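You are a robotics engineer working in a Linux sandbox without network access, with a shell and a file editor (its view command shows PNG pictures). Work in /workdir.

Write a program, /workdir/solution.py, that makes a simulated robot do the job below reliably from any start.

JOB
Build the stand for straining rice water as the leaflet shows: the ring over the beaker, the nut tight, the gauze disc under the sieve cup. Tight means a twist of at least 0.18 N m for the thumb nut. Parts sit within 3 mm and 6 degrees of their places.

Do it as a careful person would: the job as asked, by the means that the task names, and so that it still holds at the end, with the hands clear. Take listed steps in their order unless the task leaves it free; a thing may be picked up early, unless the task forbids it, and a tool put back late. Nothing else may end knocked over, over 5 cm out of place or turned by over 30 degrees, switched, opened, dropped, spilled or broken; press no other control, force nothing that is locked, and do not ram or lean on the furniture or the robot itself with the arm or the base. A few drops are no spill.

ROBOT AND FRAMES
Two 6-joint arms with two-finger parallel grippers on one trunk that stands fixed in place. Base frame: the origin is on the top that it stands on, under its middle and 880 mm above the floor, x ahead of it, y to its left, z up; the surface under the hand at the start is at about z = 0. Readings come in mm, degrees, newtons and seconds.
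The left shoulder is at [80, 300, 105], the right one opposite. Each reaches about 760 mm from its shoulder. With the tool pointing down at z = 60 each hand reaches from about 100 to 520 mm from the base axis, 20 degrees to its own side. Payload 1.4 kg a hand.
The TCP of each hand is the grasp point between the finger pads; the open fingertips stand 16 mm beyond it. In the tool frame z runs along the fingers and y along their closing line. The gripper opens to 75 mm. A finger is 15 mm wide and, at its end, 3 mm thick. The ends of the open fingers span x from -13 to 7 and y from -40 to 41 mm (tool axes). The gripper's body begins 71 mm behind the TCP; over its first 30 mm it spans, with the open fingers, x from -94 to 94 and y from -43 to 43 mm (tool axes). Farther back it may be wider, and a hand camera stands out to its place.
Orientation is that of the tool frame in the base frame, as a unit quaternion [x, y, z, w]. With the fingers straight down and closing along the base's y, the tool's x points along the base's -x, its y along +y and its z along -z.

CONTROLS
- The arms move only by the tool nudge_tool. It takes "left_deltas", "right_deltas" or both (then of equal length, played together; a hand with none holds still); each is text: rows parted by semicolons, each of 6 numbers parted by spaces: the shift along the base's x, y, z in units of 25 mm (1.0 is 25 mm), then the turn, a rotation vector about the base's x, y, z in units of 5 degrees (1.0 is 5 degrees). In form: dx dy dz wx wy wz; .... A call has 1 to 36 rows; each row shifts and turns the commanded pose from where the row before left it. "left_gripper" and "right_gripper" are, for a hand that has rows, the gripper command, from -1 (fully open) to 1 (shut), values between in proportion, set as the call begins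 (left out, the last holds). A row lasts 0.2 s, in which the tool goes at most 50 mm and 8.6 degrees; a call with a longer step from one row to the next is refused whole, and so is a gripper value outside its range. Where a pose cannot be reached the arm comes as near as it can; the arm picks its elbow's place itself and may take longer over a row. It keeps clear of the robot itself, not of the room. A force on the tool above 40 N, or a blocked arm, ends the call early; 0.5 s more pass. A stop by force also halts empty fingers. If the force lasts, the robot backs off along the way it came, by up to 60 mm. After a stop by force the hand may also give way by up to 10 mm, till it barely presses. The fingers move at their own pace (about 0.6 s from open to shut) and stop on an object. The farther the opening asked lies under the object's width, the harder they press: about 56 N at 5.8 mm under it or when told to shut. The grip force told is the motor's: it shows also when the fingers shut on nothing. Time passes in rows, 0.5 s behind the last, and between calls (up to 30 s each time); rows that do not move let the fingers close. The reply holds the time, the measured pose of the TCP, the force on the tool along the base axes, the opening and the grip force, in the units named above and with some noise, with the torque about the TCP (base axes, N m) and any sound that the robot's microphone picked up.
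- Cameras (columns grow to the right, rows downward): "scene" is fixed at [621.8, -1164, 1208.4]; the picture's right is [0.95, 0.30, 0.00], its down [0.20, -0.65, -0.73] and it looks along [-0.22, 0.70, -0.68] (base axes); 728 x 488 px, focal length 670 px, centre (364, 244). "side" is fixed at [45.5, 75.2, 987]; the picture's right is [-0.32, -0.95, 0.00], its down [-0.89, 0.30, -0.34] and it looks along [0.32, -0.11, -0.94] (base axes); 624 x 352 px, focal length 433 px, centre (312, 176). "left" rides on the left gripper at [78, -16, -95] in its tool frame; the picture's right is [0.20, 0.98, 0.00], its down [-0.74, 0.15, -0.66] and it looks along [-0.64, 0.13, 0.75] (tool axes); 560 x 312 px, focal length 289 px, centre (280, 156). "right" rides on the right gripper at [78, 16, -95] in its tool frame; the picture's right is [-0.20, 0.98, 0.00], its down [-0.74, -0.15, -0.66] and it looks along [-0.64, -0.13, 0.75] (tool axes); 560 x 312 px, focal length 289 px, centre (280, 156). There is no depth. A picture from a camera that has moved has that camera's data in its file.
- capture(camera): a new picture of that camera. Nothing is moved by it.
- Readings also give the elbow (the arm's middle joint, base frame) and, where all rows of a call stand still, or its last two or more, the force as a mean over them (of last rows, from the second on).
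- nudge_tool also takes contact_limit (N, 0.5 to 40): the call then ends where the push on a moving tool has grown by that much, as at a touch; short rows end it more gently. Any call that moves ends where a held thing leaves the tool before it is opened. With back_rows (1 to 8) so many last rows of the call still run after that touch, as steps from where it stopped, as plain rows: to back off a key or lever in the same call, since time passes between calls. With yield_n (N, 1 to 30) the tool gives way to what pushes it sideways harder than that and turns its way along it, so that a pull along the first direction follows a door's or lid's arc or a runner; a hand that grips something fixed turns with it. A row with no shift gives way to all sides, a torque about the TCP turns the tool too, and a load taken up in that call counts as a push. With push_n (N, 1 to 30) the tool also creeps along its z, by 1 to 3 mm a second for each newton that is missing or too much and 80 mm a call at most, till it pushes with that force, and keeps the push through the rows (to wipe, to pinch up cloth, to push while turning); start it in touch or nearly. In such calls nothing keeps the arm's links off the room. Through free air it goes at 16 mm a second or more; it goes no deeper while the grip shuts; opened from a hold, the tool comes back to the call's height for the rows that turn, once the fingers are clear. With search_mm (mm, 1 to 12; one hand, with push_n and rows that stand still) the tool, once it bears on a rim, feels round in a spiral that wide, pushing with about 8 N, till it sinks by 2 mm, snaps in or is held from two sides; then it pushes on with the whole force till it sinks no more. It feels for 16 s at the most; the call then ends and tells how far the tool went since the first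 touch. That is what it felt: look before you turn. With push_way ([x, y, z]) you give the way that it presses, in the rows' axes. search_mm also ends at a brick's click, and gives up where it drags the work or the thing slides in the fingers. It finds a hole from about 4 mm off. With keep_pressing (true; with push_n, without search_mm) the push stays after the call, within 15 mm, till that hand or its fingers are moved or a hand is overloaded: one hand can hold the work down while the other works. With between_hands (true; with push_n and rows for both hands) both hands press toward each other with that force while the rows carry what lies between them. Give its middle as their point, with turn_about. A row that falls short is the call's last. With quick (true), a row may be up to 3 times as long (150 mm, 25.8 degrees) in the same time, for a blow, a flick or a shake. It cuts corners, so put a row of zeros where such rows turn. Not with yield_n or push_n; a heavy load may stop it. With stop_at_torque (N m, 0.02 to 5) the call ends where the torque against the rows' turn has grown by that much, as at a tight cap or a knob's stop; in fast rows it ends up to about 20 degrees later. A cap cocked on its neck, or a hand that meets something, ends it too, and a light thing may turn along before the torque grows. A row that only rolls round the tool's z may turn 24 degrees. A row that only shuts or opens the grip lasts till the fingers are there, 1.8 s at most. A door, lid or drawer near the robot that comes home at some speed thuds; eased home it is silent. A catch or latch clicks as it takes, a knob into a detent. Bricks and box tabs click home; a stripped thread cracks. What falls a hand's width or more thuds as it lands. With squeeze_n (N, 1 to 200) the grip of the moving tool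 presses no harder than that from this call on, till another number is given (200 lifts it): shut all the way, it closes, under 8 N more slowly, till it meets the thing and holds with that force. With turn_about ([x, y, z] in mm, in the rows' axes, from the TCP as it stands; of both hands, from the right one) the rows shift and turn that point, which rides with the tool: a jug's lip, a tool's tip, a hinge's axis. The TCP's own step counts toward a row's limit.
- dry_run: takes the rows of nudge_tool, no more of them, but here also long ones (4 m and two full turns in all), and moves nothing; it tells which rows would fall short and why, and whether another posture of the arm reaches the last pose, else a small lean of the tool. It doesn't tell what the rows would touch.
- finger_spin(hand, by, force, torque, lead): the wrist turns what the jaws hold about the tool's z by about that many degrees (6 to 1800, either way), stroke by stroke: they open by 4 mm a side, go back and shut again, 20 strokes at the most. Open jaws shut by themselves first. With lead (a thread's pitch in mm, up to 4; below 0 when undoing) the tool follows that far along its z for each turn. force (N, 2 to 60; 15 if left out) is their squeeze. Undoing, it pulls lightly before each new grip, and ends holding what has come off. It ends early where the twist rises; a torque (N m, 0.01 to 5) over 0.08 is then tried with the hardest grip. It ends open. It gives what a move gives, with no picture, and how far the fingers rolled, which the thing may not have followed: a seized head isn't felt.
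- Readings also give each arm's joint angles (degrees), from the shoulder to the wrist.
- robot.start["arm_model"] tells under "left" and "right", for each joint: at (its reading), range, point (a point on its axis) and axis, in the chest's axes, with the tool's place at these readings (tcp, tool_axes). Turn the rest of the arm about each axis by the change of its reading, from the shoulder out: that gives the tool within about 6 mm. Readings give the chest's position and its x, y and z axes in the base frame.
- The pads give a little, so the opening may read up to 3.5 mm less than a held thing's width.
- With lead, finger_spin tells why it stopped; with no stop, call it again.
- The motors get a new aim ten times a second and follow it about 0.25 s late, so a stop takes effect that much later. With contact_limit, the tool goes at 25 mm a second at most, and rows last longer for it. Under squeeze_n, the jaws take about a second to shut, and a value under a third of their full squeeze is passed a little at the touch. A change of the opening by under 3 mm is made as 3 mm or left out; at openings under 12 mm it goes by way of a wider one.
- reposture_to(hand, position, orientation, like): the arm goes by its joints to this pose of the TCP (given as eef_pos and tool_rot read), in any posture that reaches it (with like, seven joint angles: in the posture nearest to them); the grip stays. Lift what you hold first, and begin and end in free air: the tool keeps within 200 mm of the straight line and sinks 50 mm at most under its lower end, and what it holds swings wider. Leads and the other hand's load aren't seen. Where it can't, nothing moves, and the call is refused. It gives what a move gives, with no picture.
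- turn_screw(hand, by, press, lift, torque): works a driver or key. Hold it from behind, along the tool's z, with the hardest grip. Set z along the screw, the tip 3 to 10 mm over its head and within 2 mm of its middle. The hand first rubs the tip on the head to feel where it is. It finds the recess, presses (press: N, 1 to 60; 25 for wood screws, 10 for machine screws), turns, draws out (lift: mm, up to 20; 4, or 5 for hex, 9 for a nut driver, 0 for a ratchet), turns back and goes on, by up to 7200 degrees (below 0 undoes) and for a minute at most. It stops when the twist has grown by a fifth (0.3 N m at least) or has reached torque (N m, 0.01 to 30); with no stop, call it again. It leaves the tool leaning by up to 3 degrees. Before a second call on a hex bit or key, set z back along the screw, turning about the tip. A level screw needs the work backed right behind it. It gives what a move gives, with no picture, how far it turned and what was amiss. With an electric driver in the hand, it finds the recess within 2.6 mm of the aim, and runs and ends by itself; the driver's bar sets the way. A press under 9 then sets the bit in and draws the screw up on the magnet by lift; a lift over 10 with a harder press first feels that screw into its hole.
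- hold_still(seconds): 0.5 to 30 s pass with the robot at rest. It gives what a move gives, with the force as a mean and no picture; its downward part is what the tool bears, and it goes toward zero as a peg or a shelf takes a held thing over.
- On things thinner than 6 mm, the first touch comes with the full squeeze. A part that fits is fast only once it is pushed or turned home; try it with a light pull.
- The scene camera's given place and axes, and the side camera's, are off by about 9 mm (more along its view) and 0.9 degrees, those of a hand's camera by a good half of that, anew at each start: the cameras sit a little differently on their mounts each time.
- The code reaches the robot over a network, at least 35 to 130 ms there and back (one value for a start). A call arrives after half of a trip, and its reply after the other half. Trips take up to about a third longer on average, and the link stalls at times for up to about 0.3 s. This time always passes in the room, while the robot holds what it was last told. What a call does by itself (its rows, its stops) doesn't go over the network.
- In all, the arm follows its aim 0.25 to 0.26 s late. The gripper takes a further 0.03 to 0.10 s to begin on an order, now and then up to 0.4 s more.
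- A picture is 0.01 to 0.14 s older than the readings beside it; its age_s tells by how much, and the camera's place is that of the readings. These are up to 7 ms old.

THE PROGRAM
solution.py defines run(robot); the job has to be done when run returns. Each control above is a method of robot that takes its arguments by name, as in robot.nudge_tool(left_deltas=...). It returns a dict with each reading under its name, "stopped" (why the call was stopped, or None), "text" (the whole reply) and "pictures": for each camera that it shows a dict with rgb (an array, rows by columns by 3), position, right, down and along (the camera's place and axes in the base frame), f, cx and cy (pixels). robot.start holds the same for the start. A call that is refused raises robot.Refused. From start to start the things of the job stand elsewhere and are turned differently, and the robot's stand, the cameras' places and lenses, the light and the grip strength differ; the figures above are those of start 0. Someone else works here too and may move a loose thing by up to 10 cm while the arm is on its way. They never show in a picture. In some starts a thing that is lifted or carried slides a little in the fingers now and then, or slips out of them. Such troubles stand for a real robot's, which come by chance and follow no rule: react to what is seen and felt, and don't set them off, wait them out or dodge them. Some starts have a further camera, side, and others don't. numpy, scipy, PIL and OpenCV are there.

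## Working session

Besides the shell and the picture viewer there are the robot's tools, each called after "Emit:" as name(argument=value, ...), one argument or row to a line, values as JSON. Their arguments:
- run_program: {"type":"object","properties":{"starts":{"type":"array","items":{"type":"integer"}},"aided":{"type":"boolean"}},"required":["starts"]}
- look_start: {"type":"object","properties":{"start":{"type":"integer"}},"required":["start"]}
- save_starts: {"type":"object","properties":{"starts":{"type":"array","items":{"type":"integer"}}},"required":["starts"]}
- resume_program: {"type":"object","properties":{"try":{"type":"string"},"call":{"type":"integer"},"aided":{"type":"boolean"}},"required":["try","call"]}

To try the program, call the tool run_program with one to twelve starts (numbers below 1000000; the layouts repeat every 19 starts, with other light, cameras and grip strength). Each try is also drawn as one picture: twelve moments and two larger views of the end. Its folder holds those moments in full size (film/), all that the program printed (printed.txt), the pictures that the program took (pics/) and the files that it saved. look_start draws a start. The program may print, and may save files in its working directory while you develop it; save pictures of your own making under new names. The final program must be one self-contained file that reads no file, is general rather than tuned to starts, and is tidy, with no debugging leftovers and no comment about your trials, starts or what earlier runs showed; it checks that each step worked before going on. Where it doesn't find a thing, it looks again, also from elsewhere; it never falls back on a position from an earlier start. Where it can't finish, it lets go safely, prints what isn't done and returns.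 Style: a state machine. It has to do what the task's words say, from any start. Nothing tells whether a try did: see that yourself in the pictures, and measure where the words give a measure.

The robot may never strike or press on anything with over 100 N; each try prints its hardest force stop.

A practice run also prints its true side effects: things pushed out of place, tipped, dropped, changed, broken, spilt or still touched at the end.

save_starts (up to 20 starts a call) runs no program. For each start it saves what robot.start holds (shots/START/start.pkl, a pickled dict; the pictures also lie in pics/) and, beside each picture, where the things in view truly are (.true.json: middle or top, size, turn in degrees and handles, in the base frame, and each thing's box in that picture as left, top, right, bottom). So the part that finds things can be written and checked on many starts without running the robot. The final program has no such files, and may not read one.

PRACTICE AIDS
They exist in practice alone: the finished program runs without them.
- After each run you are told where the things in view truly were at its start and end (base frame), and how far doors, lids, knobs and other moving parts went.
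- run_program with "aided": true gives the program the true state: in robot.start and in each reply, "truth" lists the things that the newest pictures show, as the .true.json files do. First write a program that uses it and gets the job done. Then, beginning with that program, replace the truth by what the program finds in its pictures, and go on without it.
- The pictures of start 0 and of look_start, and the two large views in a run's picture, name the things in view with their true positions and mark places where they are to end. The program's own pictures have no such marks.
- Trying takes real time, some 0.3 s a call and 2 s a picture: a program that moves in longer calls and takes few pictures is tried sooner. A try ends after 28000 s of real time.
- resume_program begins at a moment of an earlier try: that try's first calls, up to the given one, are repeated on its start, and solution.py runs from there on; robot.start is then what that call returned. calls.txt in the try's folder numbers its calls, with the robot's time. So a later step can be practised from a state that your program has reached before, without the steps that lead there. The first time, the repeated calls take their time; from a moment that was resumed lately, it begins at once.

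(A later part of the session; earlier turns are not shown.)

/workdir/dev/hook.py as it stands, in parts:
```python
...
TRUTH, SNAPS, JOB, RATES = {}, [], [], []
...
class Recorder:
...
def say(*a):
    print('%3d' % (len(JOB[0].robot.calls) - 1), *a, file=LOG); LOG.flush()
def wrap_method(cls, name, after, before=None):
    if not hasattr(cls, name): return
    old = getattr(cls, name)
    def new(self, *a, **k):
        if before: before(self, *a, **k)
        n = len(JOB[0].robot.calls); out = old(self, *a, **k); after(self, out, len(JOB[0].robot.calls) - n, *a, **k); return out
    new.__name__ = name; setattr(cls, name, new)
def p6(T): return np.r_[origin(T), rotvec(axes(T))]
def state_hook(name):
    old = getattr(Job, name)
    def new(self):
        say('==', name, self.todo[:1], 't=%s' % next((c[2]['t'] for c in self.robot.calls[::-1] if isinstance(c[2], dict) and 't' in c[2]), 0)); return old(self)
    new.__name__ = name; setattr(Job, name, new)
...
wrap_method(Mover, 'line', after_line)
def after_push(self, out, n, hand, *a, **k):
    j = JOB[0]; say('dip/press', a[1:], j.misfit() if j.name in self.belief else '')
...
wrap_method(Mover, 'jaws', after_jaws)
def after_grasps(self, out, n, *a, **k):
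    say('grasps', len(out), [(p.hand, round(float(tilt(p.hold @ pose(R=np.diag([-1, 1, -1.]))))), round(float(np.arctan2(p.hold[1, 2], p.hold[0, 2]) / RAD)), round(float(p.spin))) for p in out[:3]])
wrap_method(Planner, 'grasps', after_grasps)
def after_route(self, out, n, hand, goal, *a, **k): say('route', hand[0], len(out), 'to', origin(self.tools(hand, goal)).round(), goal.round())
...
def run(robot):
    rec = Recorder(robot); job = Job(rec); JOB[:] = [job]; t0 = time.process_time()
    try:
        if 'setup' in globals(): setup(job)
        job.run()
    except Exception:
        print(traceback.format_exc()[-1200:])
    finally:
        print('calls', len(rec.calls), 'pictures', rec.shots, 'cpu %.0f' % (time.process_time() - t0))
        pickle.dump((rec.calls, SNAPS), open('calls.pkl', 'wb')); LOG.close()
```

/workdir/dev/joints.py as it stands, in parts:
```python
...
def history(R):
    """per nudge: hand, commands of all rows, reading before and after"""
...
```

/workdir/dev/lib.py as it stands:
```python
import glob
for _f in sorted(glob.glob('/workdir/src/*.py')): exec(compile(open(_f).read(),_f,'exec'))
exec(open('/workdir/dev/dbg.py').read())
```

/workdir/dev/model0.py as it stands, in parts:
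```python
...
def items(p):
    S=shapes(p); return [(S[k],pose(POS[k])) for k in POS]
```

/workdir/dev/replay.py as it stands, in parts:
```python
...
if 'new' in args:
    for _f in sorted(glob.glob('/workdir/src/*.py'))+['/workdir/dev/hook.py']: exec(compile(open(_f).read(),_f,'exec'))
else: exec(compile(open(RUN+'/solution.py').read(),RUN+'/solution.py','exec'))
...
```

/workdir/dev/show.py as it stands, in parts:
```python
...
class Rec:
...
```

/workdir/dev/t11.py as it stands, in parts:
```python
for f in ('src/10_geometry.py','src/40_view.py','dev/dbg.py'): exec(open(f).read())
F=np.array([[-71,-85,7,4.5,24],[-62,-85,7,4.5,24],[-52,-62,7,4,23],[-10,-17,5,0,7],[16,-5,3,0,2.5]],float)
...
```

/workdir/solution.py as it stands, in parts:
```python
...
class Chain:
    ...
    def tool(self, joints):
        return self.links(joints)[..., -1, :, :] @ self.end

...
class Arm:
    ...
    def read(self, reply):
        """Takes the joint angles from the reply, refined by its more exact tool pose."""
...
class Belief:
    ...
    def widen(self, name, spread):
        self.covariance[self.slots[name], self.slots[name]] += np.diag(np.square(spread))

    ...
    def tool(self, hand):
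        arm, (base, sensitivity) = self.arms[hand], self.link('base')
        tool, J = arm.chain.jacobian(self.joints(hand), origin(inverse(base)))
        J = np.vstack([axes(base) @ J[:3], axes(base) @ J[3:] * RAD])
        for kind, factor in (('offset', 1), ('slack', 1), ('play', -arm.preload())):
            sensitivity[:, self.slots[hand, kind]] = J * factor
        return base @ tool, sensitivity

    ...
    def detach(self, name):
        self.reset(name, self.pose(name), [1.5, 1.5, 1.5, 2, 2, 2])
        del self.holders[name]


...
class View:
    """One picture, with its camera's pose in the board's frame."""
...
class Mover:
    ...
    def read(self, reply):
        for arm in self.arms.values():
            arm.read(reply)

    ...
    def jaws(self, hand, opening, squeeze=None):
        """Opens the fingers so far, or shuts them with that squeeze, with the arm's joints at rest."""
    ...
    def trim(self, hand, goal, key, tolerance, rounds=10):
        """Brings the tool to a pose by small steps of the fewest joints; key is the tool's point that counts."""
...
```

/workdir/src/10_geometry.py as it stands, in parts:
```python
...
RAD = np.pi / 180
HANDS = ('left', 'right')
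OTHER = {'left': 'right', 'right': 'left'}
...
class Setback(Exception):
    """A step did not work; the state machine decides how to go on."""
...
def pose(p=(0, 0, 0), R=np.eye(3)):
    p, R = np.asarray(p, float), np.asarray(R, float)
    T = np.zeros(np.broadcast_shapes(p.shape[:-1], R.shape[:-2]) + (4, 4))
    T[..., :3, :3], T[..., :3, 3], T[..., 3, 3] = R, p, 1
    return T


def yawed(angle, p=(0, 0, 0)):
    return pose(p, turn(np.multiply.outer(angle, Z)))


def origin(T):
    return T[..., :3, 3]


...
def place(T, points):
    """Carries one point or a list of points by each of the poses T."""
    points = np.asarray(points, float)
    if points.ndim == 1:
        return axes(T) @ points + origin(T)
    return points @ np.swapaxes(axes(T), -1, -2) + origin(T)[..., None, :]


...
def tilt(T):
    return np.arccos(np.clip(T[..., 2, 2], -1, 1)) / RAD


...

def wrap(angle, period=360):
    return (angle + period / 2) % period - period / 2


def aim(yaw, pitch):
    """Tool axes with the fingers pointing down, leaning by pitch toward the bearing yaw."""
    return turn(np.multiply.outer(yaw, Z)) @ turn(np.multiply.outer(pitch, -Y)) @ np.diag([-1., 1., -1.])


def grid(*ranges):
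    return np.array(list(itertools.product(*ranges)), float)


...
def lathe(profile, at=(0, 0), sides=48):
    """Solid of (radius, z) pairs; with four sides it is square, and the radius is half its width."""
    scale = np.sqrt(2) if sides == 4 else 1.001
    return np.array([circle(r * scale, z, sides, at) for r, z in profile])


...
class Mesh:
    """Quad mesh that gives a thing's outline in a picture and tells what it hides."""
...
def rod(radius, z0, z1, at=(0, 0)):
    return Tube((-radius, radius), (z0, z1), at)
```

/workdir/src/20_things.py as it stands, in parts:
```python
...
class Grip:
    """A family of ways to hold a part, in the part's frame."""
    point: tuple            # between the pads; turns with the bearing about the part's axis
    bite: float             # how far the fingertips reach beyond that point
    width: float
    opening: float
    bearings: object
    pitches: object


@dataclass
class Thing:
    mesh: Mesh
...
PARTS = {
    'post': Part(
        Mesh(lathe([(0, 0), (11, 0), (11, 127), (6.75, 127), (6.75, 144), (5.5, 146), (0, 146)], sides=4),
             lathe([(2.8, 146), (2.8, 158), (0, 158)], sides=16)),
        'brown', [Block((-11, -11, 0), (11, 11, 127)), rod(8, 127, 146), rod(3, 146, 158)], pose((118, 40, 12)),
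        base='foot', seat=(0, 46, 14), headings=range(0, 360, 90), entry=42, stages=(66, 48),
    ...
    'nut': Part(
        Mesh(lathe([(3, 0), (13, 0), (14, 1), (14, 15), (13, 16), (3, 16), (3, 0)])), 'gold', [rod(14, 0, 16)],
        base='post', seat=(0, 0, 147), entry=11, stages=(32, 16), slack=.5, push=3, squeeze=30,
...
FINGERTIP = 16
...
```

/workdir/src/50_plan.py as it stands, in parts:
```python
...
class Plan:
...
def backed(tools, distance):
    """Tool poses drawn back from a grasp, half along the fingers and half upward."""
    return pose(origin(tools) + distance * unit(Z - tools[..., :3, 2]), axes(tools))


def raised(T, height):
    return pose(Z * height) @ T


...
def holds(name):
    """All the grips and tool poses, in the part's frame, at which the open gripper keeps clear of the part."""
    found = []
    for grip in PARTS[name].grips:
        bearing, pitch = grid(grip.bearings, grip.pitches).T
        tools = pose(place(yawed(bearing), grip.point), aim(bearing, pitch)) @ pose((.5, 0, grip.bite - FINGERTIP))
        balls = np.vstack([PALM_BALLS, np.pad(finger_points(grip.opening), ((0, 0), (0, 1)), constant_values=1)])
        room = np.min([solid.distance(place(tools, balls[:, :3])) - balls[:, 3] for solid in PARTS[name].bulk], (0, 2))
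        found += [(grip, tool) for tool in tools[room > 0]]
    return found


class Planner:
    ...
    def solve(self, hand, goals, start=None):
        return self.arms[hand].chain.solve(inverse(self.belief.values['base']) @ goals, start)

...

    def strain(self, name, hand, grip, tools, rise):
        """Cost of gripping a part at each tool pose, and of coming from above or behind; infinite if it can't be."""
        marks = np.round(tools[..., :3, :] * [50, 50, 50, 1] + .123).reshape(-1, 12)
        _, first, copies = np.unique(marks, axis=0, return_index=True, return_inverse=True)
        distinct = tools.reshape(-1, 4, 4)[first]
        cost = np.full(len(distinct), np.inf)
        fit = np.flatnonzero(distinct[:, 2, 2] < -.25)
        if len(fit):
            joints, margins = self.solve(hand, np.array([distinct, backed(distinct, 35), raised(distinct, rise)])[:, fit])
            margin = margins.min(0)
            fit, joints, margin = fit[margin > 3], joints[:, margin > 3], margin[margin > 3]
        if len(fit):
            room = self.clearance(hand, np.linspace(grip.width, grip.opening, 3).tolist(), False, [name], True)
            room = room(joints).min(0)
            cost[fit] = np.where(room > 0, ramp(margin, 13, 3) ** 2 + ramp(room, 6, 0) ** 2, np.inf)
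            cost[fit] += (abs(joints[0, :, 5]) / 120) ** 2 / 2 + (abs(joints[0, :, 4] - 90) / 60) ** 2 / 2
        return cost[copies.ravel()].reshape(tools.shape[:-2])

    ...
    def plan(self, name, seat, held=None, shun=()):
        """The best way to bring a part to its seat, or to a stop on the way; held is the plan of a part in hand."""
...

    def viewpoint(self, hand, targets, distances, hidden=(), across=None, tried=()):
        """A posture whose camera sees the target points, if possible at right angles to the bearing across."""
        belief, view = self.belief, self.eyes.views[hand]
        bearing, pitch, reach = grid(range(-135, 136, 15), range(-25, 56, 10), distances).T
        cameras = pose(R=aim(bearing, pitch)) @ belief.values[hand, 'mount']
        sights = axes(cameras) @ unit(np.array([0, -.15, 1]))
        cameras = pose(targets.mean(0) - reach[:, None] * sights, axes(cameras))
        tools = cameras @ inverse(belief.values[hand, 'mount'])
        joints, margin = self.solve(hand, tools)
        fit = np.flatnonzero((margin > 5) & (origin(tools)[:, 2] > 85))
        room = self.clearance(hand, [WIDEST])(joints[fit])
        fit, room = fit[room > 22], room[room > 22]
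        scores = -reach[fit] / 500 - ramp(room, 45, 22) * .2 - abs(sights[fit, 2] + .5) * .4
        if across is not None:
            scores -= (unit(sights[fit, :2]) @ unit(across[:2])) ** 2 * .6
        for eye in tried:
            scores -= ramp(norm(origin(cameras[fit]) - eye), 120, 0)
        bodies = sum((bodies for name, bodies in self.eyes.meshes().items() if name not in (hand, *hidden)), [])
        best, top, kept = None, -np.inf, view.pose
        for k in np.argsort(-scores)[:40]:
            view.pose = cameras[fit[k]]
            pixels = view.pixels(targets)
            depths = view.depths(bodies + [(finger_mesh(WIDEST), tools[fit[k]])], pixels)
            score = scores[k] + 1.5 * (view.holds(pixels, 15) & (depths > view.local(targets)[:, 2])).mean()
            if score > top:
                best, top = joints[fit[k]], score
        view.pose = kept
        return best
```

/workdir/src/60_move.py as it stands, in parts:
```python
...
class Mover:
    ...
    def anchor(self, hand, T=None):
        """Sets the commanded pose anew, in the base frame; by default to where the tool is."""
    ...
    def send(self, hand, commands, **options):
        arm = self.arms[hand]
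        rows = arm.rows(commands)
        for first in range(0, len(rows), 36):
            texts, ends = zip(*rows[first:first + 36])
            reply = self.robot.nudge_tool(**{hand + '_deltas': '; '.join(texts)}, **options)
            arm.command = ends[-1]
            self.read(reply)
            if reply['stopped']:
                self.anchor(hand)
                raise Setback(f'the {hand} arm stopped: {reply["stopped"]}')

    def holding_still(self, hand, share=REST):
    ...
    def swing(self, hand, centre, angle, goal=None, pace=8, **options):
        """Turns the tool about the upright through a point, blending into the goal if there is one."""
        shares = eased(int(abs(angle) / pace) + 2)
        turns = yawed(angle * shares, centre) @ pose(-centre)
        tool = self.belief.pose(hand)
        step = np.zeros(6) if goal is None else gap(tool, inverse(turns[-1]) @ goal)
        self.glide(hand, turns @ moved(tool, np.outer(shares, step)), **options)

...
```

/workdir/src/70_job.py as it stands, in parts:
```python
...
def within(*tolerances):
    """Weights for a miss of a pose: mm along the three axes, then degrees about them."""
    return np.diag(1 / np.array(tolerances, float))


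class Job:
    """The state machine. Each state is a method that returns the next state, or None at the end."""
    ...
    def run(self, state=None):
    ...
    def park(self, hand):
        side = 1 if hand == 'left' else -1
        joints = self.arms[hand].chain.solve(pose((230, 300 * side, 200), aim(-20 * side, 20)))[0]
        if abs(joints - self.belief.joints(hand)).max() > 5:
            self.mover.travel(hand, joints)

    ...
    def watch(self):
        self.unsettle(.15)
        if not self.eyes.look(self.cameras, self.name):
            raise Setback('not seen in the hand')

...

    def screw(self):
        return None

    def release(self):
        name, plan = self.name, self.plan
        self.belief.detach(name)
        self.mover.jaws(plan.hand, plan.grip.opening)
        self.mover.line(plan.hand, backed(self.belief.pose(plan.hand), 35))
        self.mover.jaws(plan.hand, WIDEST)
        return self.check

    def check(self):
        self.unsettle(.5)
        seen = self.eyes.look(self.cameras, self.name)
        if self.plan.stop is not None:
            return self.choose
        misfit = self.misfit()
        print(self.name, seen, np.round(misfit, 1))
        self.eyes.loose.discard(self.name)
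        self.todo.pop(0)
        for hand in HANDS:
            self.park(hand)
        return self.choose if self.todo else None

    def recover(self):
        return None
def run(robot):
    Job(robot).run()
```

```bash
cd /workdir && python3 - <<'E'
def sub(f,a,b,n=1):
    s=open(f).read(); assert a in s,(f,a); open(f,'w').write(s.replace(a,b) if n==0 else s.replace(a,b,n))
sub('src/10_geometry.py','''def wrap(angle''','''def bearing(tool):
    """The way that a tool leans, or would lean, seen from above."""
    return np.arctan2(-tool[..., 0, 1], tool[..., 1, 1]) / RAD


def wrap(angle''')
sub('src/50_plan.py','''        bearing, pitch = grid(grip.bearings, grip.pitches).T
        tools = pose(place(yawed(bearing), grip.point), aim(bearing, pitch)) @ pose((.5, 0, grip.bite - FINGERTIP))
''','''        tools = grip.hold(*grid(grip.bearings, grip.pitches).T)
''')
sub('src/50_plan.py','''        bearing, pitch, reach = grid(range(-135, 136, 15), range(-25, 56, 10), distances).T
        cameras = pose(R=aim(bearing, pitch))''','''        yaw, pitch, reach = grid(range(-135, 136, 15), range(-25, 56, 10), distances).T
        cameras = pose(R=aim(yaw, pitch))''')
sub('src/20_things.py','''    pitches: object
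''','''    pitches: object

    def hold(self, yaw, pitch):
        return pose(place(yawed(yaw), self.point), aim(yaw, pitch)) @ pose((.5, 0, self.bite - FINGERTIP))
''')
sub('src/50_plan.py','''    def viewpoint(''','''    def sweep(self, name, hand, grip, hold):
        """The longest run of turns about the upright through which a hand can follow a round part that it holds so."""
        turns = np.arange(-150, 151, 5) - bearing(hold)
        fits = np.isfinite(self.strain(name, hand, grip, yawed(turns, origin(self.belief.pose(name))) @ hold, 6, 6))
        runs = np.split(turns, np.flatnonzero(np.diff(fits)) + 1)[int(not fits[0])::2]
        return max(runs, key=len, default=[])

    def viewpoint(''')
sub('src/50_plan.py',"def strain(self, name, hand, grip, tools, rise):","def strain(self, name, hand, grip, tools, rise, back=35):")
sub('src/50_plan.py',"""            joints, margins = self.solve(hand, np.array([distinct, backed(distinct, 35), raised(distinct, rise)])[:, fit])
""","""            stations = np.array([distinct, backed(distinct, back), raised(distinct, rise)])
            joints, margins = self.solve(hand, stations[:, fit])
""")
sub('src/70_job.py','''    def screw(self):
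        return None
''','''    def screw(self):
        name, hand, grip, belief, mover = self.name, self.plan.hand, self.plan.grip, self.belief, self.mover
        belief.detach(name)
        centre = origin(belief.pose(name))
        hold = pose(-centre) @ belief.pose(hand)
        turns = self.planner.sweep(name, hand, grip, hold)
        mover.swing(hand, centre, turns[-1], free=False, force=2)
        mover.swing(hand, centre, turns[0] - turns[-1], free=False, force=3)
        self.watch()
        hold = grip.hold(0, 45)
        turns = self.planner.sweep(name, hand, grip, hold)
        print(turns)
        for stroke in range(14):
            mover.jaws(hand, grip.opening)
            goal = yawed(turns[-1], origin(belief.pose(name))) @ hold
            mover.swing(hand, centre, turns[-1] - bearing(belief.pose(hand)), raised(goal, 2), 12)
            belief.widen(name, [.2, .2, 1, .5, .5, 0])
            self.watch()
            centre = origin(belief.pose(name))
            mover.trim(hand, yawed(turns[-1], centre) @ hold, (0, 0, 10), within(1.3, 1.3, 2, 3, 3, 4), 6)
            mover.jaws(hand, 0, 12)
            for _ in range(2):
                mover.swing(hand, centre, (turns[0] - turns[-1]) / 2, free=False, force=1)
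        return None
''')
sub('dev/hook.py','''def after_push(''','''def after_swing(self, out, n, hand, centre, angle, *a, **k):
    arm = self.arms[hand]
    with np.printoptions(precision=2): say('swing %.0f to %.1f' % (angle, bearing(self.belief.pose(hand))), 'tcp', place(self.belief.pose(hand), (0, 0, 11)) - centre, 'F', arm.wrench[:3].round(1), 'T', arm.wrench[3:], 'lag', arm.command - arm.reading, 'w', arm.width)
wrap_method(Mover, 'swing', after_swing)
def after_push(''')
sub('dev/hook.py','''def after_grasps(self, out, n, *a, **k):
    say('grasps', len(out), [(p.hand, round(float(tilt(p.hold @ pose(R=np.diag([-1, 1, -1.]))))), round(float(np.arctan2(p.hold[1, 2], p.hold[0, 2]) / RAD)), round(float(p.spin))) for p in out[:3]])
wrap_method(Planner, 'grasps', after_grasps)''','''def after_plan(self, p, n, name, seat, *a, **k):
    g = seat @ yawed(p.spin) if p.stop is None else p.stop
    say('plan', p.hand, 'pitch %.0f bearing %.0f > %.0f' % (tilt(p.hold @ pose(R=np.diag([-1, 1, -1.]))), bearing(self.belief.pose(name) @ p.hold), bearing(g @ p.hold)), '' if p.stop is None else 'STOP %s' % p6(p.stop))
wrap_method(Planner, 'plan', after_plan)''')
sub('dev/hook.py','''        say('==', name, self.todo[:1], 't=%s' %''','''        POINTS[len(self.robot.calls) - 1] = (name, checkpoint(self))
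        say('==', name, self.todo[:1], 't=%s' %''')
sub('dev/hook.py','''def state_hook(name):''','''POINTS = {}
def checkpoint(j):
    skip = ('robot', 'arms', 'belief', 'eyes', 'planner', 'mover', 'views', 'chain', 'plan', 'random')
    d = {k: {a: b for a, b in vars(o).items() if a not in skip} for k, o in dict(job=j, belief=j.belief, eyes=j.eyes, **j.arms).items()}
    d['belief']['covariance'] = d['belief']['covariance'].astype(np.float32)
    if j.plan: d['plan'] = dict(vars(j.plan), grip=next((n, i) for n in PARTS for i, g in enumerate(PARTS[n].grips) if g is j.plan.grip))
    return pickle.dumps(d)
def resume(j, data):
    d = pickle.loads(data); d['belief']['covariance'] = d['belief']['covariance'].astype(float)
    for k, o in dict(job=j, belief=j.belief, eyes=j.eyes, **j.arms).items(): vars(o).update(d[k])
    if 'plan' in d: n, i = d['plan']['grip']; j.plan = Plan(**dict(d['plan'], grip=PARTS[n].grips[i]))
    for h in HANDS: j.eyes.views[h] = View(j.robot.start['pictures'][h])
def state_hook(name):''')
sub('dev/hook.py','''    rec = Recorder(robot); job = Job(rec); JOB[:] = [job]; t0 = time.process_time()
    try:
        if 'setup' in globals(): setup(job)
        job.run()''','''    rec = Recorder(robot); t0 = time.process_time(); state = None
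    if 'RESUME' in globals():
        import base64, zlib
        rec.start, (state, data), TRUTH0 = pickle.loads(zlib.decompress(base64.b85decode(RESUME))); rec.calls[0] = ('start', {}, rec.start); TRUTH.update(TRUTH0)
    job = Job(rec); JOB[:] = [job]
    try:
        if state: resume(job, data); job.mover.read(robot.start) if 't' in robot.start else None
        if 'setup' in globals(): setup(job)
        job.run(state and getattr(job, globals().get('STATE', state)))''')
sub('dev/hook.py',"pickle.dump((rec.calls, SNAPS), open('calls.pkl', 'wb'))","pickle.dump((rec.calls, SNAPS), open('calls.pkl', 'wb')); pickle.dump((rec.start, POINTS, TRUTH), open('points.pkl', 'wb'))")
E
cat > build.py <<'E'
"""build.py [final] [from=RUN:CALL[:STATE]] [extra.py ...]"""
import glob,sys,pickle,zlib,base64,numpy as np
src=''.join(open(f).read() for f in sorted(glob.glob('/workdir/src/*.py')))
if 'final' not in sys.argv:
    src+=open('/workdir/dev/hook.py').read()
    for a in sys.argv[1:]:
        if a.startswith('from='):
            run,call,*state=a[5:].split(':'); run=sorted(glob.glob('/workdir/runs/*%s*'%run))[-1]
            start,points,truth=pickle.load(open(run+'/points.pkl','rb')); start=dict(start)
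            start['pictures']={h:dict(start['pictures'][h],rgb=0*start['pictures'][h]['rgb']) for h in('left','right')}
            src+='\nRESUME=%r\n'%base64.b85encode(zlib.compress(pickle.dumps((start,points[int(call)],{k:v for k,v in truth.items() if 'board' in k}))))
            if state: src+='STATE=%r\n'%state[0]
            print('resume',run,call,points[int(call)][0])
        else: src+='\n'+open(a).read()
open('/workdir/solution.py','w').write(src); compile(src,'solution.py','exec'); print(len(src.splitlines()),'lines')
E
cat > L <<'E'
#!/bin/bash
# L RUN FROM TO [width]: compact log
d=$(ls -d /workdir/runs/*$1* | tail -1)
awk -v a=${2:-0} -v b=${3:-99999} '$1>=a && $1<=b' $d/log.txt | sed 's/  */ /g; s/\[ /[/g; s/ \]/]/g; s/\. / /g; s/\.\]/]/g; s/-0\([] ]\)/0\1/g; s/np.float64//g' | cut -c1-${4:-170}
E
chmod +x L; python3 build.py
```

```text
1802 lines
```

Emit:
run_program(
  starts=[25],
  aided=true,
)

```text
start 25: the program ran to its end; ended at 323 s after 183 calls; force stops 0; side effects: none; picture: runs/013_start25/film.png
truly, at the start (base frame, mm): square post middle [503.0, 35.0, 91.0], turned -90.0 degrees; measuring beaker middle [260.0, 138.0, 55.0], turned 158.0 degrees; ring arm middle [285.0, -5.0, 30.0], turned -90.0 degrees; filter cone middle [490.0, 150.0, 60.0], turned -90.0 degrees; gauze disc middle [386.0, 133.0, 21.0], turned -54.0 degrees; sieve cup middle [415.0, -157.0, 29.0], turned 0.0 degrees; sieve lid middle [285.0, -157.0, 28.0], turned -90.0 degrees; thumb nut middle [524.0, -59.0, 20.0], turned -45.0 degrees; saucepan middle [353.0, -321.0, 42.0], turned -175.0 degrees; kitchen scale middle [290.0, 315.0, 9.0], turned -88.0 degrees; kitchen scale tare button middle [206.0, 257.0, 19.0], slid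 to -0.0 (shut 0.0, open 2.0); plastic jar middle [455.0, 488.0, 309.0], turned -90.0 degrees; steel bowl middle [325.0, -565.0, 26.0], turned -90.0 degrees; stand foot middle [405.0, -5.0, 40.0], turned -90.0 degrees; strainer parts board middle [385.0, -5.0, 35.0], turned -90.0 degrees; strainer leaflet middle [664.0, 85.0, 133.0], turned -92.0 degrees
truly, at the end (base frame, mm): square post middle [405.0, 41.0, 105.0], turned -90.0 degrees; measuring beaker middle [404.0, -33.0, 69.0], turned 156.0 degrees; ring arm middle [405.0, -9.0, 162.0], turned -90.0 degrees; filter cone middle [490.0, 150.0, 60.0], turned -90.0 degrees; gauze disc middle [386.0, 133.0, 21.0], turned -54.0 degrees; sieve cup middle [415.0, -157.0, 29.0], turned 0.0 degrees; sieve lid middle [285.0, -157.0, 28.0], turned -90.0 degrees; thumb nut middle [405.0, 40.0, 187.0], turned -137.0 degrees; stand foot middle [405.0, -5.0, 40.0], turned -90.0 degrees; strainer parts board middle [385.0, -5.0, 35.0], turned -90.0 degrees; strainer leaflet middle [664.0, 85.0, 133.0], turned -92.0 degrees; saucepan middle [353.0, -321.0, 42.0], turned -175.0 degrees; kitchen scale middle [290.0, 315.0, 9.0], turned -88.0 degrees
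truly, parts that move: kitchen scale tare button slides from 0 (shut) to 2 (open) mm: -0 at the start, -0 to -0 on the way, -0 at the end
post True [-0.1  0.2  0.4 -0.   0.   0.1]
beaker True [-1.  -0.   0.7 -0.1 -0.3 -0.1]
ring True [-0.  -1.2  0.   2.  -0.  -0.3]
[-100.  -95.  -90.  -85.  -80.  -75.  -70.  -65.  -60.  -55.  -50.  -45.  -40.  -35.  -30.  -25.  -20.  -15.  -10.   -5.    0.    5.   10.   15.   20.   25.]
nut: the left arm is held up
calls 184 pictures 54 cpu 55
```

```bash
cd /workdir && ./L 013 5 140 120 | grep -E "line|trim|dip|STOP|== al|SOUND" | cut -c1-75 | paste - - | column -t -s$'\t'; ./L 013 141 999 200 | grep -v route; python3 dev/show.py 013 zoom=nut $(./L 013 160 | grep 'look' | awk '{print $1}' | tail -4)
```

```text
142 dip/press ((7.425091357454242), 1) [1.6 -3.5 -0.3 -1.2 0.5 -0.3]
142 == release ['nut'] t=253.3
144 jaws r (48,) 47.7
145 line r off [-0.3 -0.9 -3.1 -0.2 0.1 0.1] F [0.9 -0.4 -1.8] w 47.7
147 jaws r (75,) 74.8
147 == check ['nut'] t=259.5
148 look r nut True at [-98.7 116.9 12.5 -0.4 0.1 -0.2] TRUE [-98 117 20] t0 y-47.0 err [-0.7 -0.1 0.5] t0 | fix=0.49 nut=0.51(1.7) cone=0.66(2.0) disc=0.61(2.0)
148 == choose ['nut'] t=259.5
148 plan left pitch 30 bearing -30 > -30 
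148 == approach ['nut'] t=259.5
151 look l nut True at [-98.8 117.2 12.5 -0.3 0.3 -0.2] TRUE [-98 117 20] t0 y-47.0 err [-0.8 0.3 0.5] t0 | fix=0.47 nut=0.44(1.5) disc=0.56(1.9) cup=0.59(1.8)
151 == grasp ['nut'] t=273.4
153 jaws l (48,) 48.1
154 line l off [1.7 0.4 1 -0.4 -0.4 0] F [0.1 -0.4 1.1] w 48.1
154 trim True 0 [1.7 0.3 1.1 -0.4 -0.4 0]
155 look l nut True at [-99.3 117.7 12.7 -0.3 0.6 -0.3] TRUE [-98 117 20] t0 y-47.0 err [-1.2 0.7 0.7] t1 | fix=0.49 nut=0.40(1.3) cup=0.57(1.7)
156 line l off [-0.5 -0.1 1.5 -0.1 -0.2 0] F [-1.1 -0.7 0.1] w 48.1
156 trim True 0 [-0.5 -0.2 1.5 -0.1 -0.2 0]
158 jaws l (0, 30) 26.5
158 == lift ['nut'] t=282.4
159 line l off [-1.7 2.3 -1.2 0.4 0.4 0.1] F [-0.6 0 -3.2] w 26.5
160 look l nut True misfit [-120.8 74.5 -137 0 0.9 -0.3] slip [1 0.2 1.5 -0.3 0.2 0.2] TRUE [-101 120 44] t1 y-47.0 err [-0.2 -0.1 0.2] t1 | fix=0.46 nut=0.34(1.1) disc=0.53(1.8) cup=0.58(1.7)
160 == carry ['nut'] t=284.4
160 plan left pitch 30 bearing -30 > -30 
162 == align ['nut'] t=297.4
164 look rl nut True misfit [0.2 0.8 28.9 0.6 0.3 0] slip [0 0.1 0.2 -0.2 0.2 0.1] TRUE [20 46 210] t1 y-46.0 err [0 0 0.1] t1 | fix=0.53 fix=0.52 nut=0.40(1.3)
165 line l off [-1.9 1.8 -1.5 0.2 0.5 -0.1] F [2.2 -2.6 1.6] w 26.5
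168 trim True 3 [-0.4 0.3 0.8 -0.1 0.1 -0.2]
170 look rl nut True misfit [-1.1 1.1 16.9 -0.2 0 -0.1] slip [-0.2 0.1 0.3 -0.2 0.1 0] TRUE [18 46 198] t0 y-46.0 err [0.8 0.3 0.1] t0 | fix=0.50 fix=0.52 nut=0.39(1.3)
170 == insert ['nut'] t=303.2
173 dip/press ((9.857365516242595), 3) [0.3 -0.3 6.8 0.6 1.1 0]
175 look rl nut True misfit [0.1 -0.3 6.6 0.2 1.1 0] slip [-0.1 -0.1 0.2 0.1 -0.1 -0.2] TRUE [20 45 187] t1 y-46.0 err [0.2 -0.1 0.8] t1 | fix=0.48 fix=0.52 nut=0.38(1.3) cone=0.45(1.4)
175 == screw ['nut'] t=306.8
176 swing 40 to 7.7 tcp [2.17 1.25 11.08] F [-0.8 3.5 -0.4] T [-0.08 0.03 -0.38] lag [0.61 2.26 -1.73 2.88 0.68 3.8] w 26.9
177 swing -95 to -86.9 tcp [0.18 -2.01 9.9] F [-4.5 1.7 0.4] T [0.04 -0.04 0.07] lag [-0.52 2.08 -0.51 1.55 -0.17 -1.53] w 26.7
179 search cup False [8 -152.5 12.1 -0.3 0 0.2] TRUE [30 -152 29] t0 y0.0 err [0.1 -0.4 0.1] t0 | cup=0.26(0.8) cup=0.29(0.9) cup=0.22(0.0) cup=0.21(0.6) cup=0.23(0.7) cup=0.28(0.8)
179 look rl nut True at [20.3 44.1 178.6 1.1 1.9 0] TRUE [21 46 187] t0 y-137.0 err [-0.4 -2 -0.4] t2 | lid=0.56(1.7)
181 jaws l (48,) 47.7
183 == recover ['nut'] t=323.1bash: column: command not found
```

View /workdir/v/a.png

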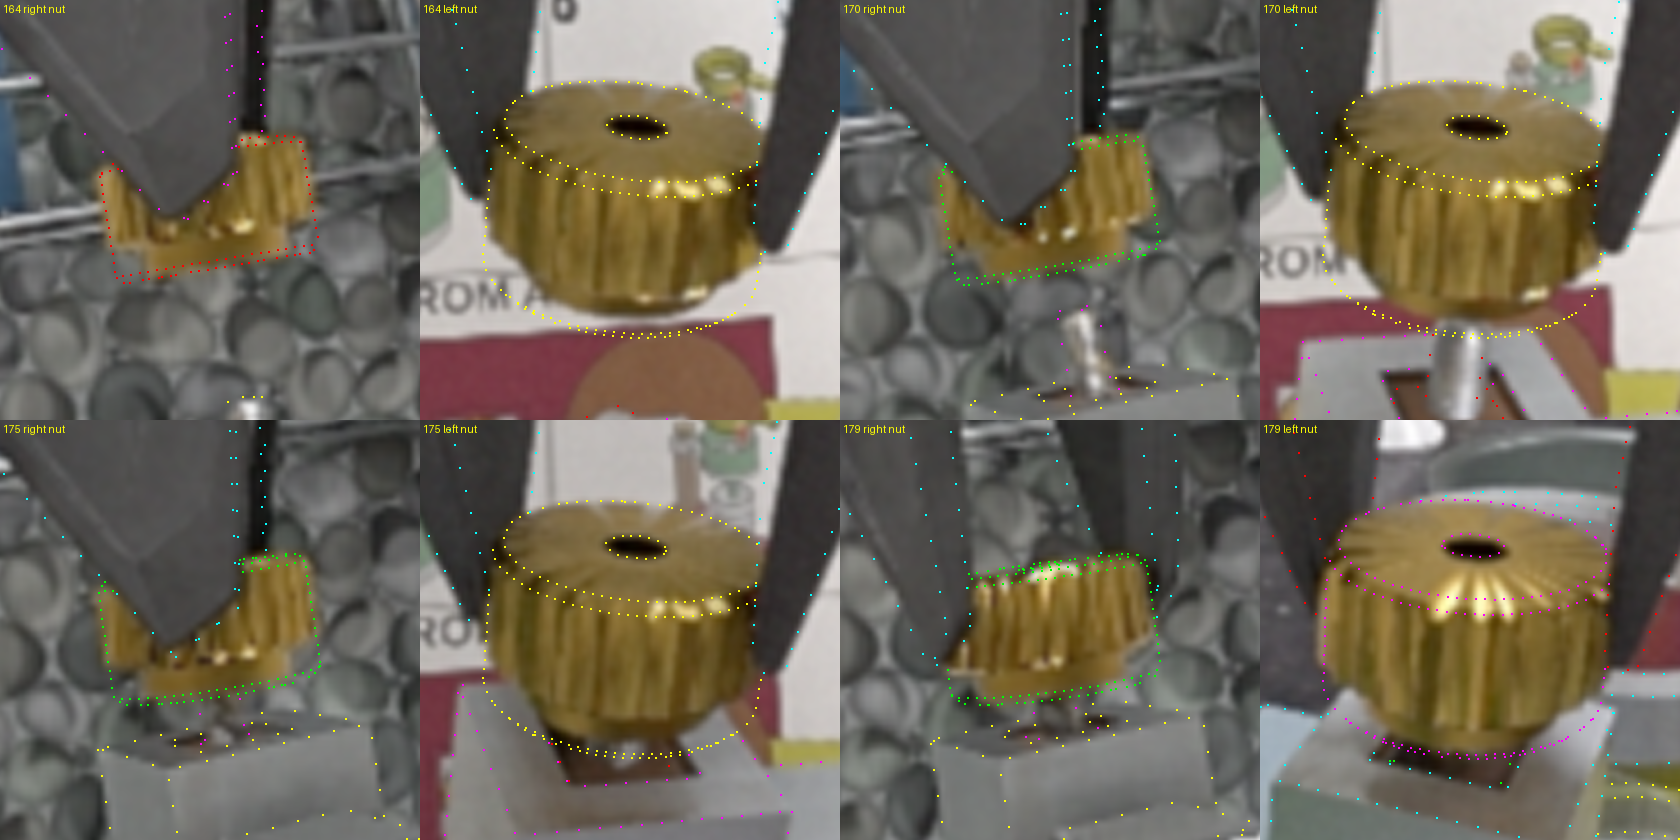

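```bash
cd /workdir && python3 dev/joints.py 013 176-183; ./L 013 5 140 120 | grep -E "line|trim|dip|STOP|== al|SOUND" | cut -c1-62 | paste - - ; python3 - <<'E'
exec(open('/workdir/dev/joints.py').read().split('\nif __na'+'me__')[0])
R=Rec('013'); e=history(R)[-1]; print(e['cmds'],e['before'],e['after']); print(R.calls[182][2]['text'][:330])
E
```

```text
176 l 10 peak [  4.78  10.42 -14.46  16.51  19.38  42.26] moved [  4.17   8.16 -12.73  13.62  18.70  38.46] lag [ 0.61  2.26 -1.73  2.88  0.68  3.80]
177 l 20 peak [-10.37  -8.95  14.52 -14.47 -45.63 -98.11] moved [ -9.85   2.33  -3.57   3.74 -45.47 -96.58] lag [-0.52  2.08 -0.51  1.55 -0.17 -1.53]
180 l 2 peak [-0.27  0.09 -0.05  0.34 -0.52 -0.57] moved [-0.08 -0.08 -0.04  0.19 -0.23 -0.57] lag [-0.19  0.18 -0.01  0.15 -0.29  0.01]
181 l 1 peak [-0.19  0.18 -0.01  0.15 -0.29  0.01] moved [-0.01  0.01 -0.01 -0.01 -0.00 -0.00] lag [-0.19  0.17  0.00  0.16 -0.29  0.01]
182 l 19 peak [ 17.81 -21.39  33.56 -34.16  67.36 120.77] moved [ 16.29  -8.62  17.60 -13.45  62.97 109.99] lag [ 1.52  6.18 -8.22  9.60  4.39 10.79]
 10 line l off [-1 -0.2 -1.3 -0.2 0.3 0] F [3.8 -2.8 2.3] w 56	 10 trim True 0 [-1 -0.3 -1.4 -0.2 0.3 0]
 12 line l off [-0.6 0.6 -2.1 0 0.2 -0.4] F [3.1 -3 1.4] w 56.	 13 trim True 1 [1.3 0.2 -1.8 -0.1 -0.2 -0.2]
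 15 line l off [1.3 -0.8 -2.3 0 0 0.1] F [-3 2.8 -2] w 21.2	 18 == align ['post'] t=42.6
 21 line l off [-1.1 0.8 -3 0.8 0.7 -0.1] F [3.4 -2.9 1.4] w 2	 23 trim True 2 [0.1 0.1 -0.8 0.3 0.4 0.3]
 27 dip/press ((9.420081801479682), 8) [-0.8 -0.3 36.6 1.4 1.3	 28 line l off [0.3 -0.1 -3.6 0.2 0.5 -0.1] F [2.8 -3.8 1.2] w
 29 line l off [-0.2 -0.4 -3 -0.1 0.3 -0.1] F [1.8 -3.9 0.6] w	 31 dip/press (8,) [-1 -0.1 0 -0.1 0.4 -0.1]
 35 line l off [2.1 0.5 0 0 -0.3 -0.2] F [0.7 -0.7 -1.7] w 56.	 48 line l off [-1.3 -1.2 0.5 0 0 0] F [0.1 -0.3 1.3] w 75.0
 48 trim True 0 [-1.3 -1.2 0.5 0 0 0]	 50 line l off [-1.2 0.5 0.5 -0.2 0.1 0.1] F [-0.1 0.5 1.6] w 
 50 trim True 0 [-1.2 0.5 0.5 -0.2 0.1 0.1]	 53 line l off [0.5 0.6 -2.1 0.1 0.4 0.1] F [0.1 0.4 -2.9] w 5
 56 == align ['beaker'] t=111.2	 59 line l off [-0.7 1.9 -4.3 0.5 0.4 0.2] F [4.2 -2.6 1.2] w 
 62 trim True 3 [-0.1 -0.1 -1.8 -0.2 0.3 0.1]	 66 dip/press ((8.04260185154358), 3) [-2.1 -0.4 0.9 0.7 1.3 0
 68 dip/press (3,) [-2.2 -0.4 0.6 0.6 1.1 -0.2]	 72 line l off [1.4 -3.1 -2 0 -0.2 -0.3] F [-1.9 2.2 -1.2] w 7
 83 line l off [0.1 1.4 -0.3 0.3 0.2 0] F [0.1 0.2 0.5] w 48.1	 83 trim True 0 [0.1 1.4 -0.4 0.3 0.2 0]
 85 line l off [0.9 0.5 0.5 0.3 0.1 -0.2] F [-1 -0.1 1.1] w 48	 85 trim True 0 [0.9 0.5 0.5 0.3 0.1 -0.2]
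 88 line l off [-0.8 3.1 -2.3 0.6 0.5 0.1] F [0.1 -0.4 -2.1] w	 91 == align ['ring'] t=172.3
 94 line l off [-0.3 0.6 -6.3 0.9 1.1 -0.1] F [2.4 -2.8 1] w 2	 96 trim True 2 [-0.9 1.2 -0.5 0.5 0.5 0]
 99 line l off [-1.4 1.9 1.4 0.2 0.4 0.1] F [2.7 -2.2 0.5] w 2	102 trim True 3 [-0.1 -0.1 -0.6 -0.2 0.5 1.1]
108 dip/press ((8.53912436439282), 6) [-0.7 -0.2 13.1 0.9 1.7 	109 line l off [0.9 0.2 0.9 0.1 0 -0.3] F [1.8 -2.9 1.7] w 27.
111 dip/press (6,) [-0.6 -0.3 -0.4 -0.2 -0.2 -0.4]	115 line l off [1.9 -0.4 0.7 -0.3 -0.2 0.1] F [-1.9 3.1 -2.2] 
121 plan right pitch 20 bearing 32 > 30 STOP [-100 120 12 0 0 	126 line r off [-2.3 -2.1 -5.4 -0.3 0.8 0] F [0.5 0.4 2.3] w 4
127 trim True 1 [1.5 1.7 -3.4 0.6 -0.1 0]	129 line r off [-3.4 0.2 -5.9 -0.9 1.1 0] F [2.5 1.1 7.4] w 47
131 trim True 2 [0.1 0.9 -0.7 -0.9 0 -0.1]	133 line r off [1.8 0.8 -5.7 -0.2 0.3 0.1] F [-2.6 -1.7 -1.9] 
134 plan right pitch 19 bearing 32 > 30 STOP [-100 120 12 0 0 	138 line r off [1.9 -2.5 -3.5 -0.7 0.3 -0.3] F [-1.5 0.3 0.4] 
138 trim True 0 [1.8 -2.8 -3.6 -0.7 0.3 -0.3]	
[[ 31.63  25.80  51.68  79.90  65.81 -46.88]
 [ 31.83  23.87  57.44  74.65  67.41 -40.09]
 [ 32.14  21.53  61.37  70.65  69.27 -34.50]
 [ 32.46  19.19  65.29  66.65  71.12 -28.91]
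 [ 33.04  16.82  69.18  62.58  74.40 -22.00]
 [ 33.62  14.45  73.07  58.51  77.67 -15.08]
 [ 34.83  12.64  76.03  55.46  82.47  -7.55]
 [ 36.04  10.84  78.98  52.42  87.27  -0.02]
 [ 37.12  10.35  79.86  51.63  91.18   5.09]
 [ 38.20   9.87  80.75  50.85  95.08  10.20]
 [ 39.28   9.39  81.63  50.07  98.99  15.31]
 [ 40.98  11.55  79.62  52.60 104.90  22.90]
 [ 42.68  13.70  77.61  55.14 110.82  30.49]
 [ 44.09  15.55  75.34  58.36 115.74  37.79]
 [ 45.49  17.41  73.07  61.58 120.65  45.09]
 [ 46.42  19.88  69.64  65.85 123.96  51.48]
 [ 47.34  22.35  66.21  70.13 127.26  57.88]
 [ 48.30  26.63  60.00  77.48 130.73  66.77]
 [ 48.59  28.34  57.45  80.38 131.76  69.96]] [ 30.78  30.78  48.08  84.23  64.40 -50.81] [  47.07   22.16   65.68   70.78  127.37   59.18]
t: 322.3
left_eef_pos: [401.0, 37.4, 197.3]
left_tool_rot: [-0.157, 0.919, 0.048, 0.357]
left_force: [-1.6, 3.3, -2.5]
left_wrist_torque: [-0.06, 0.0, -0.07]
left_gripper_width: 47.7
left_grip_force: 0.1
left_joint angles: [47.1, 22.2, 0.0, 65.7, 70.8, 127.4, 59.2]
left_elbow: [141.1, 212.0, 350.1]
left hand out of reach, approa
```

```bash
cd /workdir && python3 - <<'E'
exec(open('/workdir/dev/joints.py').read().split('\nif __na'+'me__')[0])
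R=Rec('013'); print(R.calls[182][2]['text'][270:]); print(R.calls[182][2].keys())
import collections
c=collections.Counter()
for n,k,r in R.calls:
    if isinstance(r,dict):
        for l in r.get('text','').splitlines():
            if not l.startswith(('left_','right_','t:','chest')): c[l[:28]]+=1
print(c)
E
```

```text
_elbow: [141.1, 212.0, 350.1]
left hand out of reach, approached as far as the arm can: row 18 (row 18: the arm would meet the other arm; short by 1.0 mm and 4.0 degrees)
right_eef_pos: [370.7, -54.7, 220.2]
right_tool_rot: [-0.564, 0.67, 0.279, 0.395]
right_force: [-1.5, -1.5, -0.7]
right_wrist_torque: [-0.03, 0.08, -0.06]
right_gripper_width: 74.8
right_grip_force: 0.0
right_joint angles: [25.6, -3.5, 0.0, 100.7, 37.0, 49.7, -37.0]
right_elbow: [62.9, -298.1, 369.1]
left joints allow a turn about the tool's z of: [0.0, -50.0]
chest position: [-0.2, 0.0, 105.2]
chest axes: [[1.0, 0.0, 0.0], [0.0, 1.0, 0.0], [0.0, 0.0, 1.0]]
dict_keys(['stopped', 'text', 't', 'left_eef_pos', 'left_tool_rot', 'left_force', 'left_wrist_torque', 'left_gripper_width', 'left_grip_force', 'left_joint angles', 'left_elbow', 'left hand out of reach, approached as far as the arm can', 'right_eef_pos', 'right_tool_rot', 'right_force', 'right_wrist_torque', 'right_gripper_width', 'right_grip_force', 'right_joint angles', 'right_elbow', "left joints allow a turn about the tool's z of", 'chest position', 'chest axes', 'truth', 'pictures'])
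Counter({'left joints allow a turn abo': 95, 'taken': 54, 'right joints allow a turn ab': 31, 'left hand out of reach, appr': 1})
```

View /workdir/runs/013_start25/film/11.png

```text
The path /workdir/runs/013_start25/film/11.png does not exist. Please provide a valid path.
```

```bash
cd /workdir && cat > /tmp/sub.py <<'E'
def sub(f,a,b,n=1):
    f='/workdir/'+f if f.startswith('dev') else next(iter(__import__('glob').glob('/workdir/src/%s*'%f)))
    s=open(f).read(); assert a in s,(f,a); assert n==0 or s.count(a)==1,('many',a); open(f,'w').write(s.replace(a,b))
def cut(f,a,b,new):
    f='/workdir/'+f if f.startswith('dev') else next(iter(__import__('glob').glob('/workdir/src/%s*'%f)))
    s=open(f).read(); i=s.index(a); j=s.index(b,i+1) if b else len(s); open(f,'w').write(s[:i]+new+s[j:])
E
cp /tmp/sub.py dev/sub.py; python3 - <<'E'
exec(open('/workdir/dev/sub.py').read())
sub('20',"""        Mesh(lathe([(3, 0), (13, 0), (14, 1), (14, 15), (13, 16), (3, 16), (3, 0)])), 'gold', [rod(14, 0, 16)],""",
"""        Mesh(lathe([(3, 0), (9.7, 0), (9.7, 4), (13, 4), (13.8, 5), (13.8, 15), (13, 16), (3, 16), (3, 0)])),
        'gold', [rod(14, 0, 16)],""")
sub('60',"""            if reply['stopped']:
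                self.anchor(hand)
                raise Setback(f'the {hand} arm stopped: {reply["stopped"]}')
""","""            if reply['stopped'] or 'out of reach' in reply['text']:
                self.anchor(hand)
                raise Setback(f'the {hand} arm stopped: {reply["stopped"] or "out of reach"}')
""")
sub('70',"""        mover.swing(hand, centre, turns[-1], free=False, force=2)
        mover.swing(hand, centre, turns[0] - turns[-1], free=False, force=3)
""","""        self.park(OTHER[hand])
        self.cameras = [hand]
        mover.swing(hand, centre, turns[0], free=False, force=2)
""")
sub('70',"range(14)","range(26)")
E
python3 build.py from=013:175
```

```text
resume /workdir/runs/013_start25 175 screw
1806 lines
```

Emit:
resume_program(
  try="013_start25",
  call=175,
  aided=true,
)

```text
start 25: the program ran to its end; ended at 671 s after 174 calls; force stops 0; side effects: ss arm is still touched; ss nut is still touched; picture: runs/014_start25/film.png
truly, at the start (base frame, mm): square post middle [503.0, 35.0, 91.0], turned -90.0 degrees; measuring beaker middle [260.0, 138.0, 55.0], turned 158.0 degrees; ring arm middle [285.0, -5.0, 30.0], turned -90.0 degrees; filter cone middle [490.0, 150.0, 60.0], turned -90.0 degrees; gauze disc middle [386.0, 133.0, 21.0], turned -54.0 degrees; sieve cup middle [415.0, -157.0, 29.0], turned 0.0 degrees; sieve lid middle [285.0, -157.0, 28.0], turned -90.0 degrees; thumb nut middle [524.0, -59.0, 20.0], turned -45.0 degrees; saucepan middle [353.0, -321.0, 42.0], turned -175.0 degrees; kitchen scale middle [290.0, 315.0, 9.0], turned -88.0 degrees; kitchen scale tare button middle [206.0, 257.0, 19.0], slid to -0.0 (shut 0.0, open 2.0); plastic jar middle [455.0, 488.0, 309.0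], turned -90.0 degrees; steel bowl middle [325.0, -565.0, 26.0], turned -90.0 degrees; stand foot middle [405.0, -5.0, 40.0], turned -90.0 degrees; strainer parts board middle [385.0, -5.0, 35.0], turned -90.0 degrees; strainer leaflet middle [664.0, 85.0, 133.0], turned -92.0 degrees
truly, at the end (base frame, mm): square post middle [406.0, 40.0, 105.0], turned -90.0 degrees; measuring beaker middle [404.0, -33.0, 69.0], turned 156.0 degrees; ring arm middle [407.0, -10.0, 163.0], turned -90.0 degrees; filter cone middle [490.0, 150.0, 60.0], turned -90.0 degrees; gauze disc middle [386.0, 133.0, 21.0], turned -54.0 degrees; sieve cup middle [415.0, -157.0, 29.0], turned 0.0 degrees; sieve lid middle [285.0, -157.0, 28.0], turned -90.0 degrees; thumb nut middle [407.0, 39.0, 181.0], turned -47.0 degrees; stand foot middle [405.0, -5.0, 40.0], turned -90.0 degrees; strainer parts board middle [385.0, -5.0, 35.0], turned -90.0 degrees; saucepan middle [353.0, -321.0, 42.0], turned -175.0 degrees; strainer leaflet middle [664.0, 85.0, 133.0], turned -92.0 degrees; kitchen scale tare button middle [206.0, 257.0, 19.0], slid to -0.0 (shut 0.0, open 2.0); kitchen scale middle [290.0, 315.0, 9.0], turned -88.0 degrees; steel bowl middle [325.0, -565.0, 26.0], turned -90.0 degrees; plastic jar middle [455.0, 488.0, 309.0], turned -90.0 degrees
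truly, parts that move: kitchen scale tare button slides from 0 (shut) to 2 (open) mm: -0 at the start, -0 to -0 on the way, -0 at the end
[-100.  -95.  -90.  -85.  -80.  -75.  -70.  -65.  -60.  -55.  -50.  -45.  -40.  -35.  -30.  -25.  -20.  -15.  -10.   -5.    0.    5.   10.   15.   20.   25.]
nut: the left arm stopped: stopped in row 5 (left hand): the held thing left the tool; the commanded pose is now the measured one
calls 175 pictures 20 cpu 5
```

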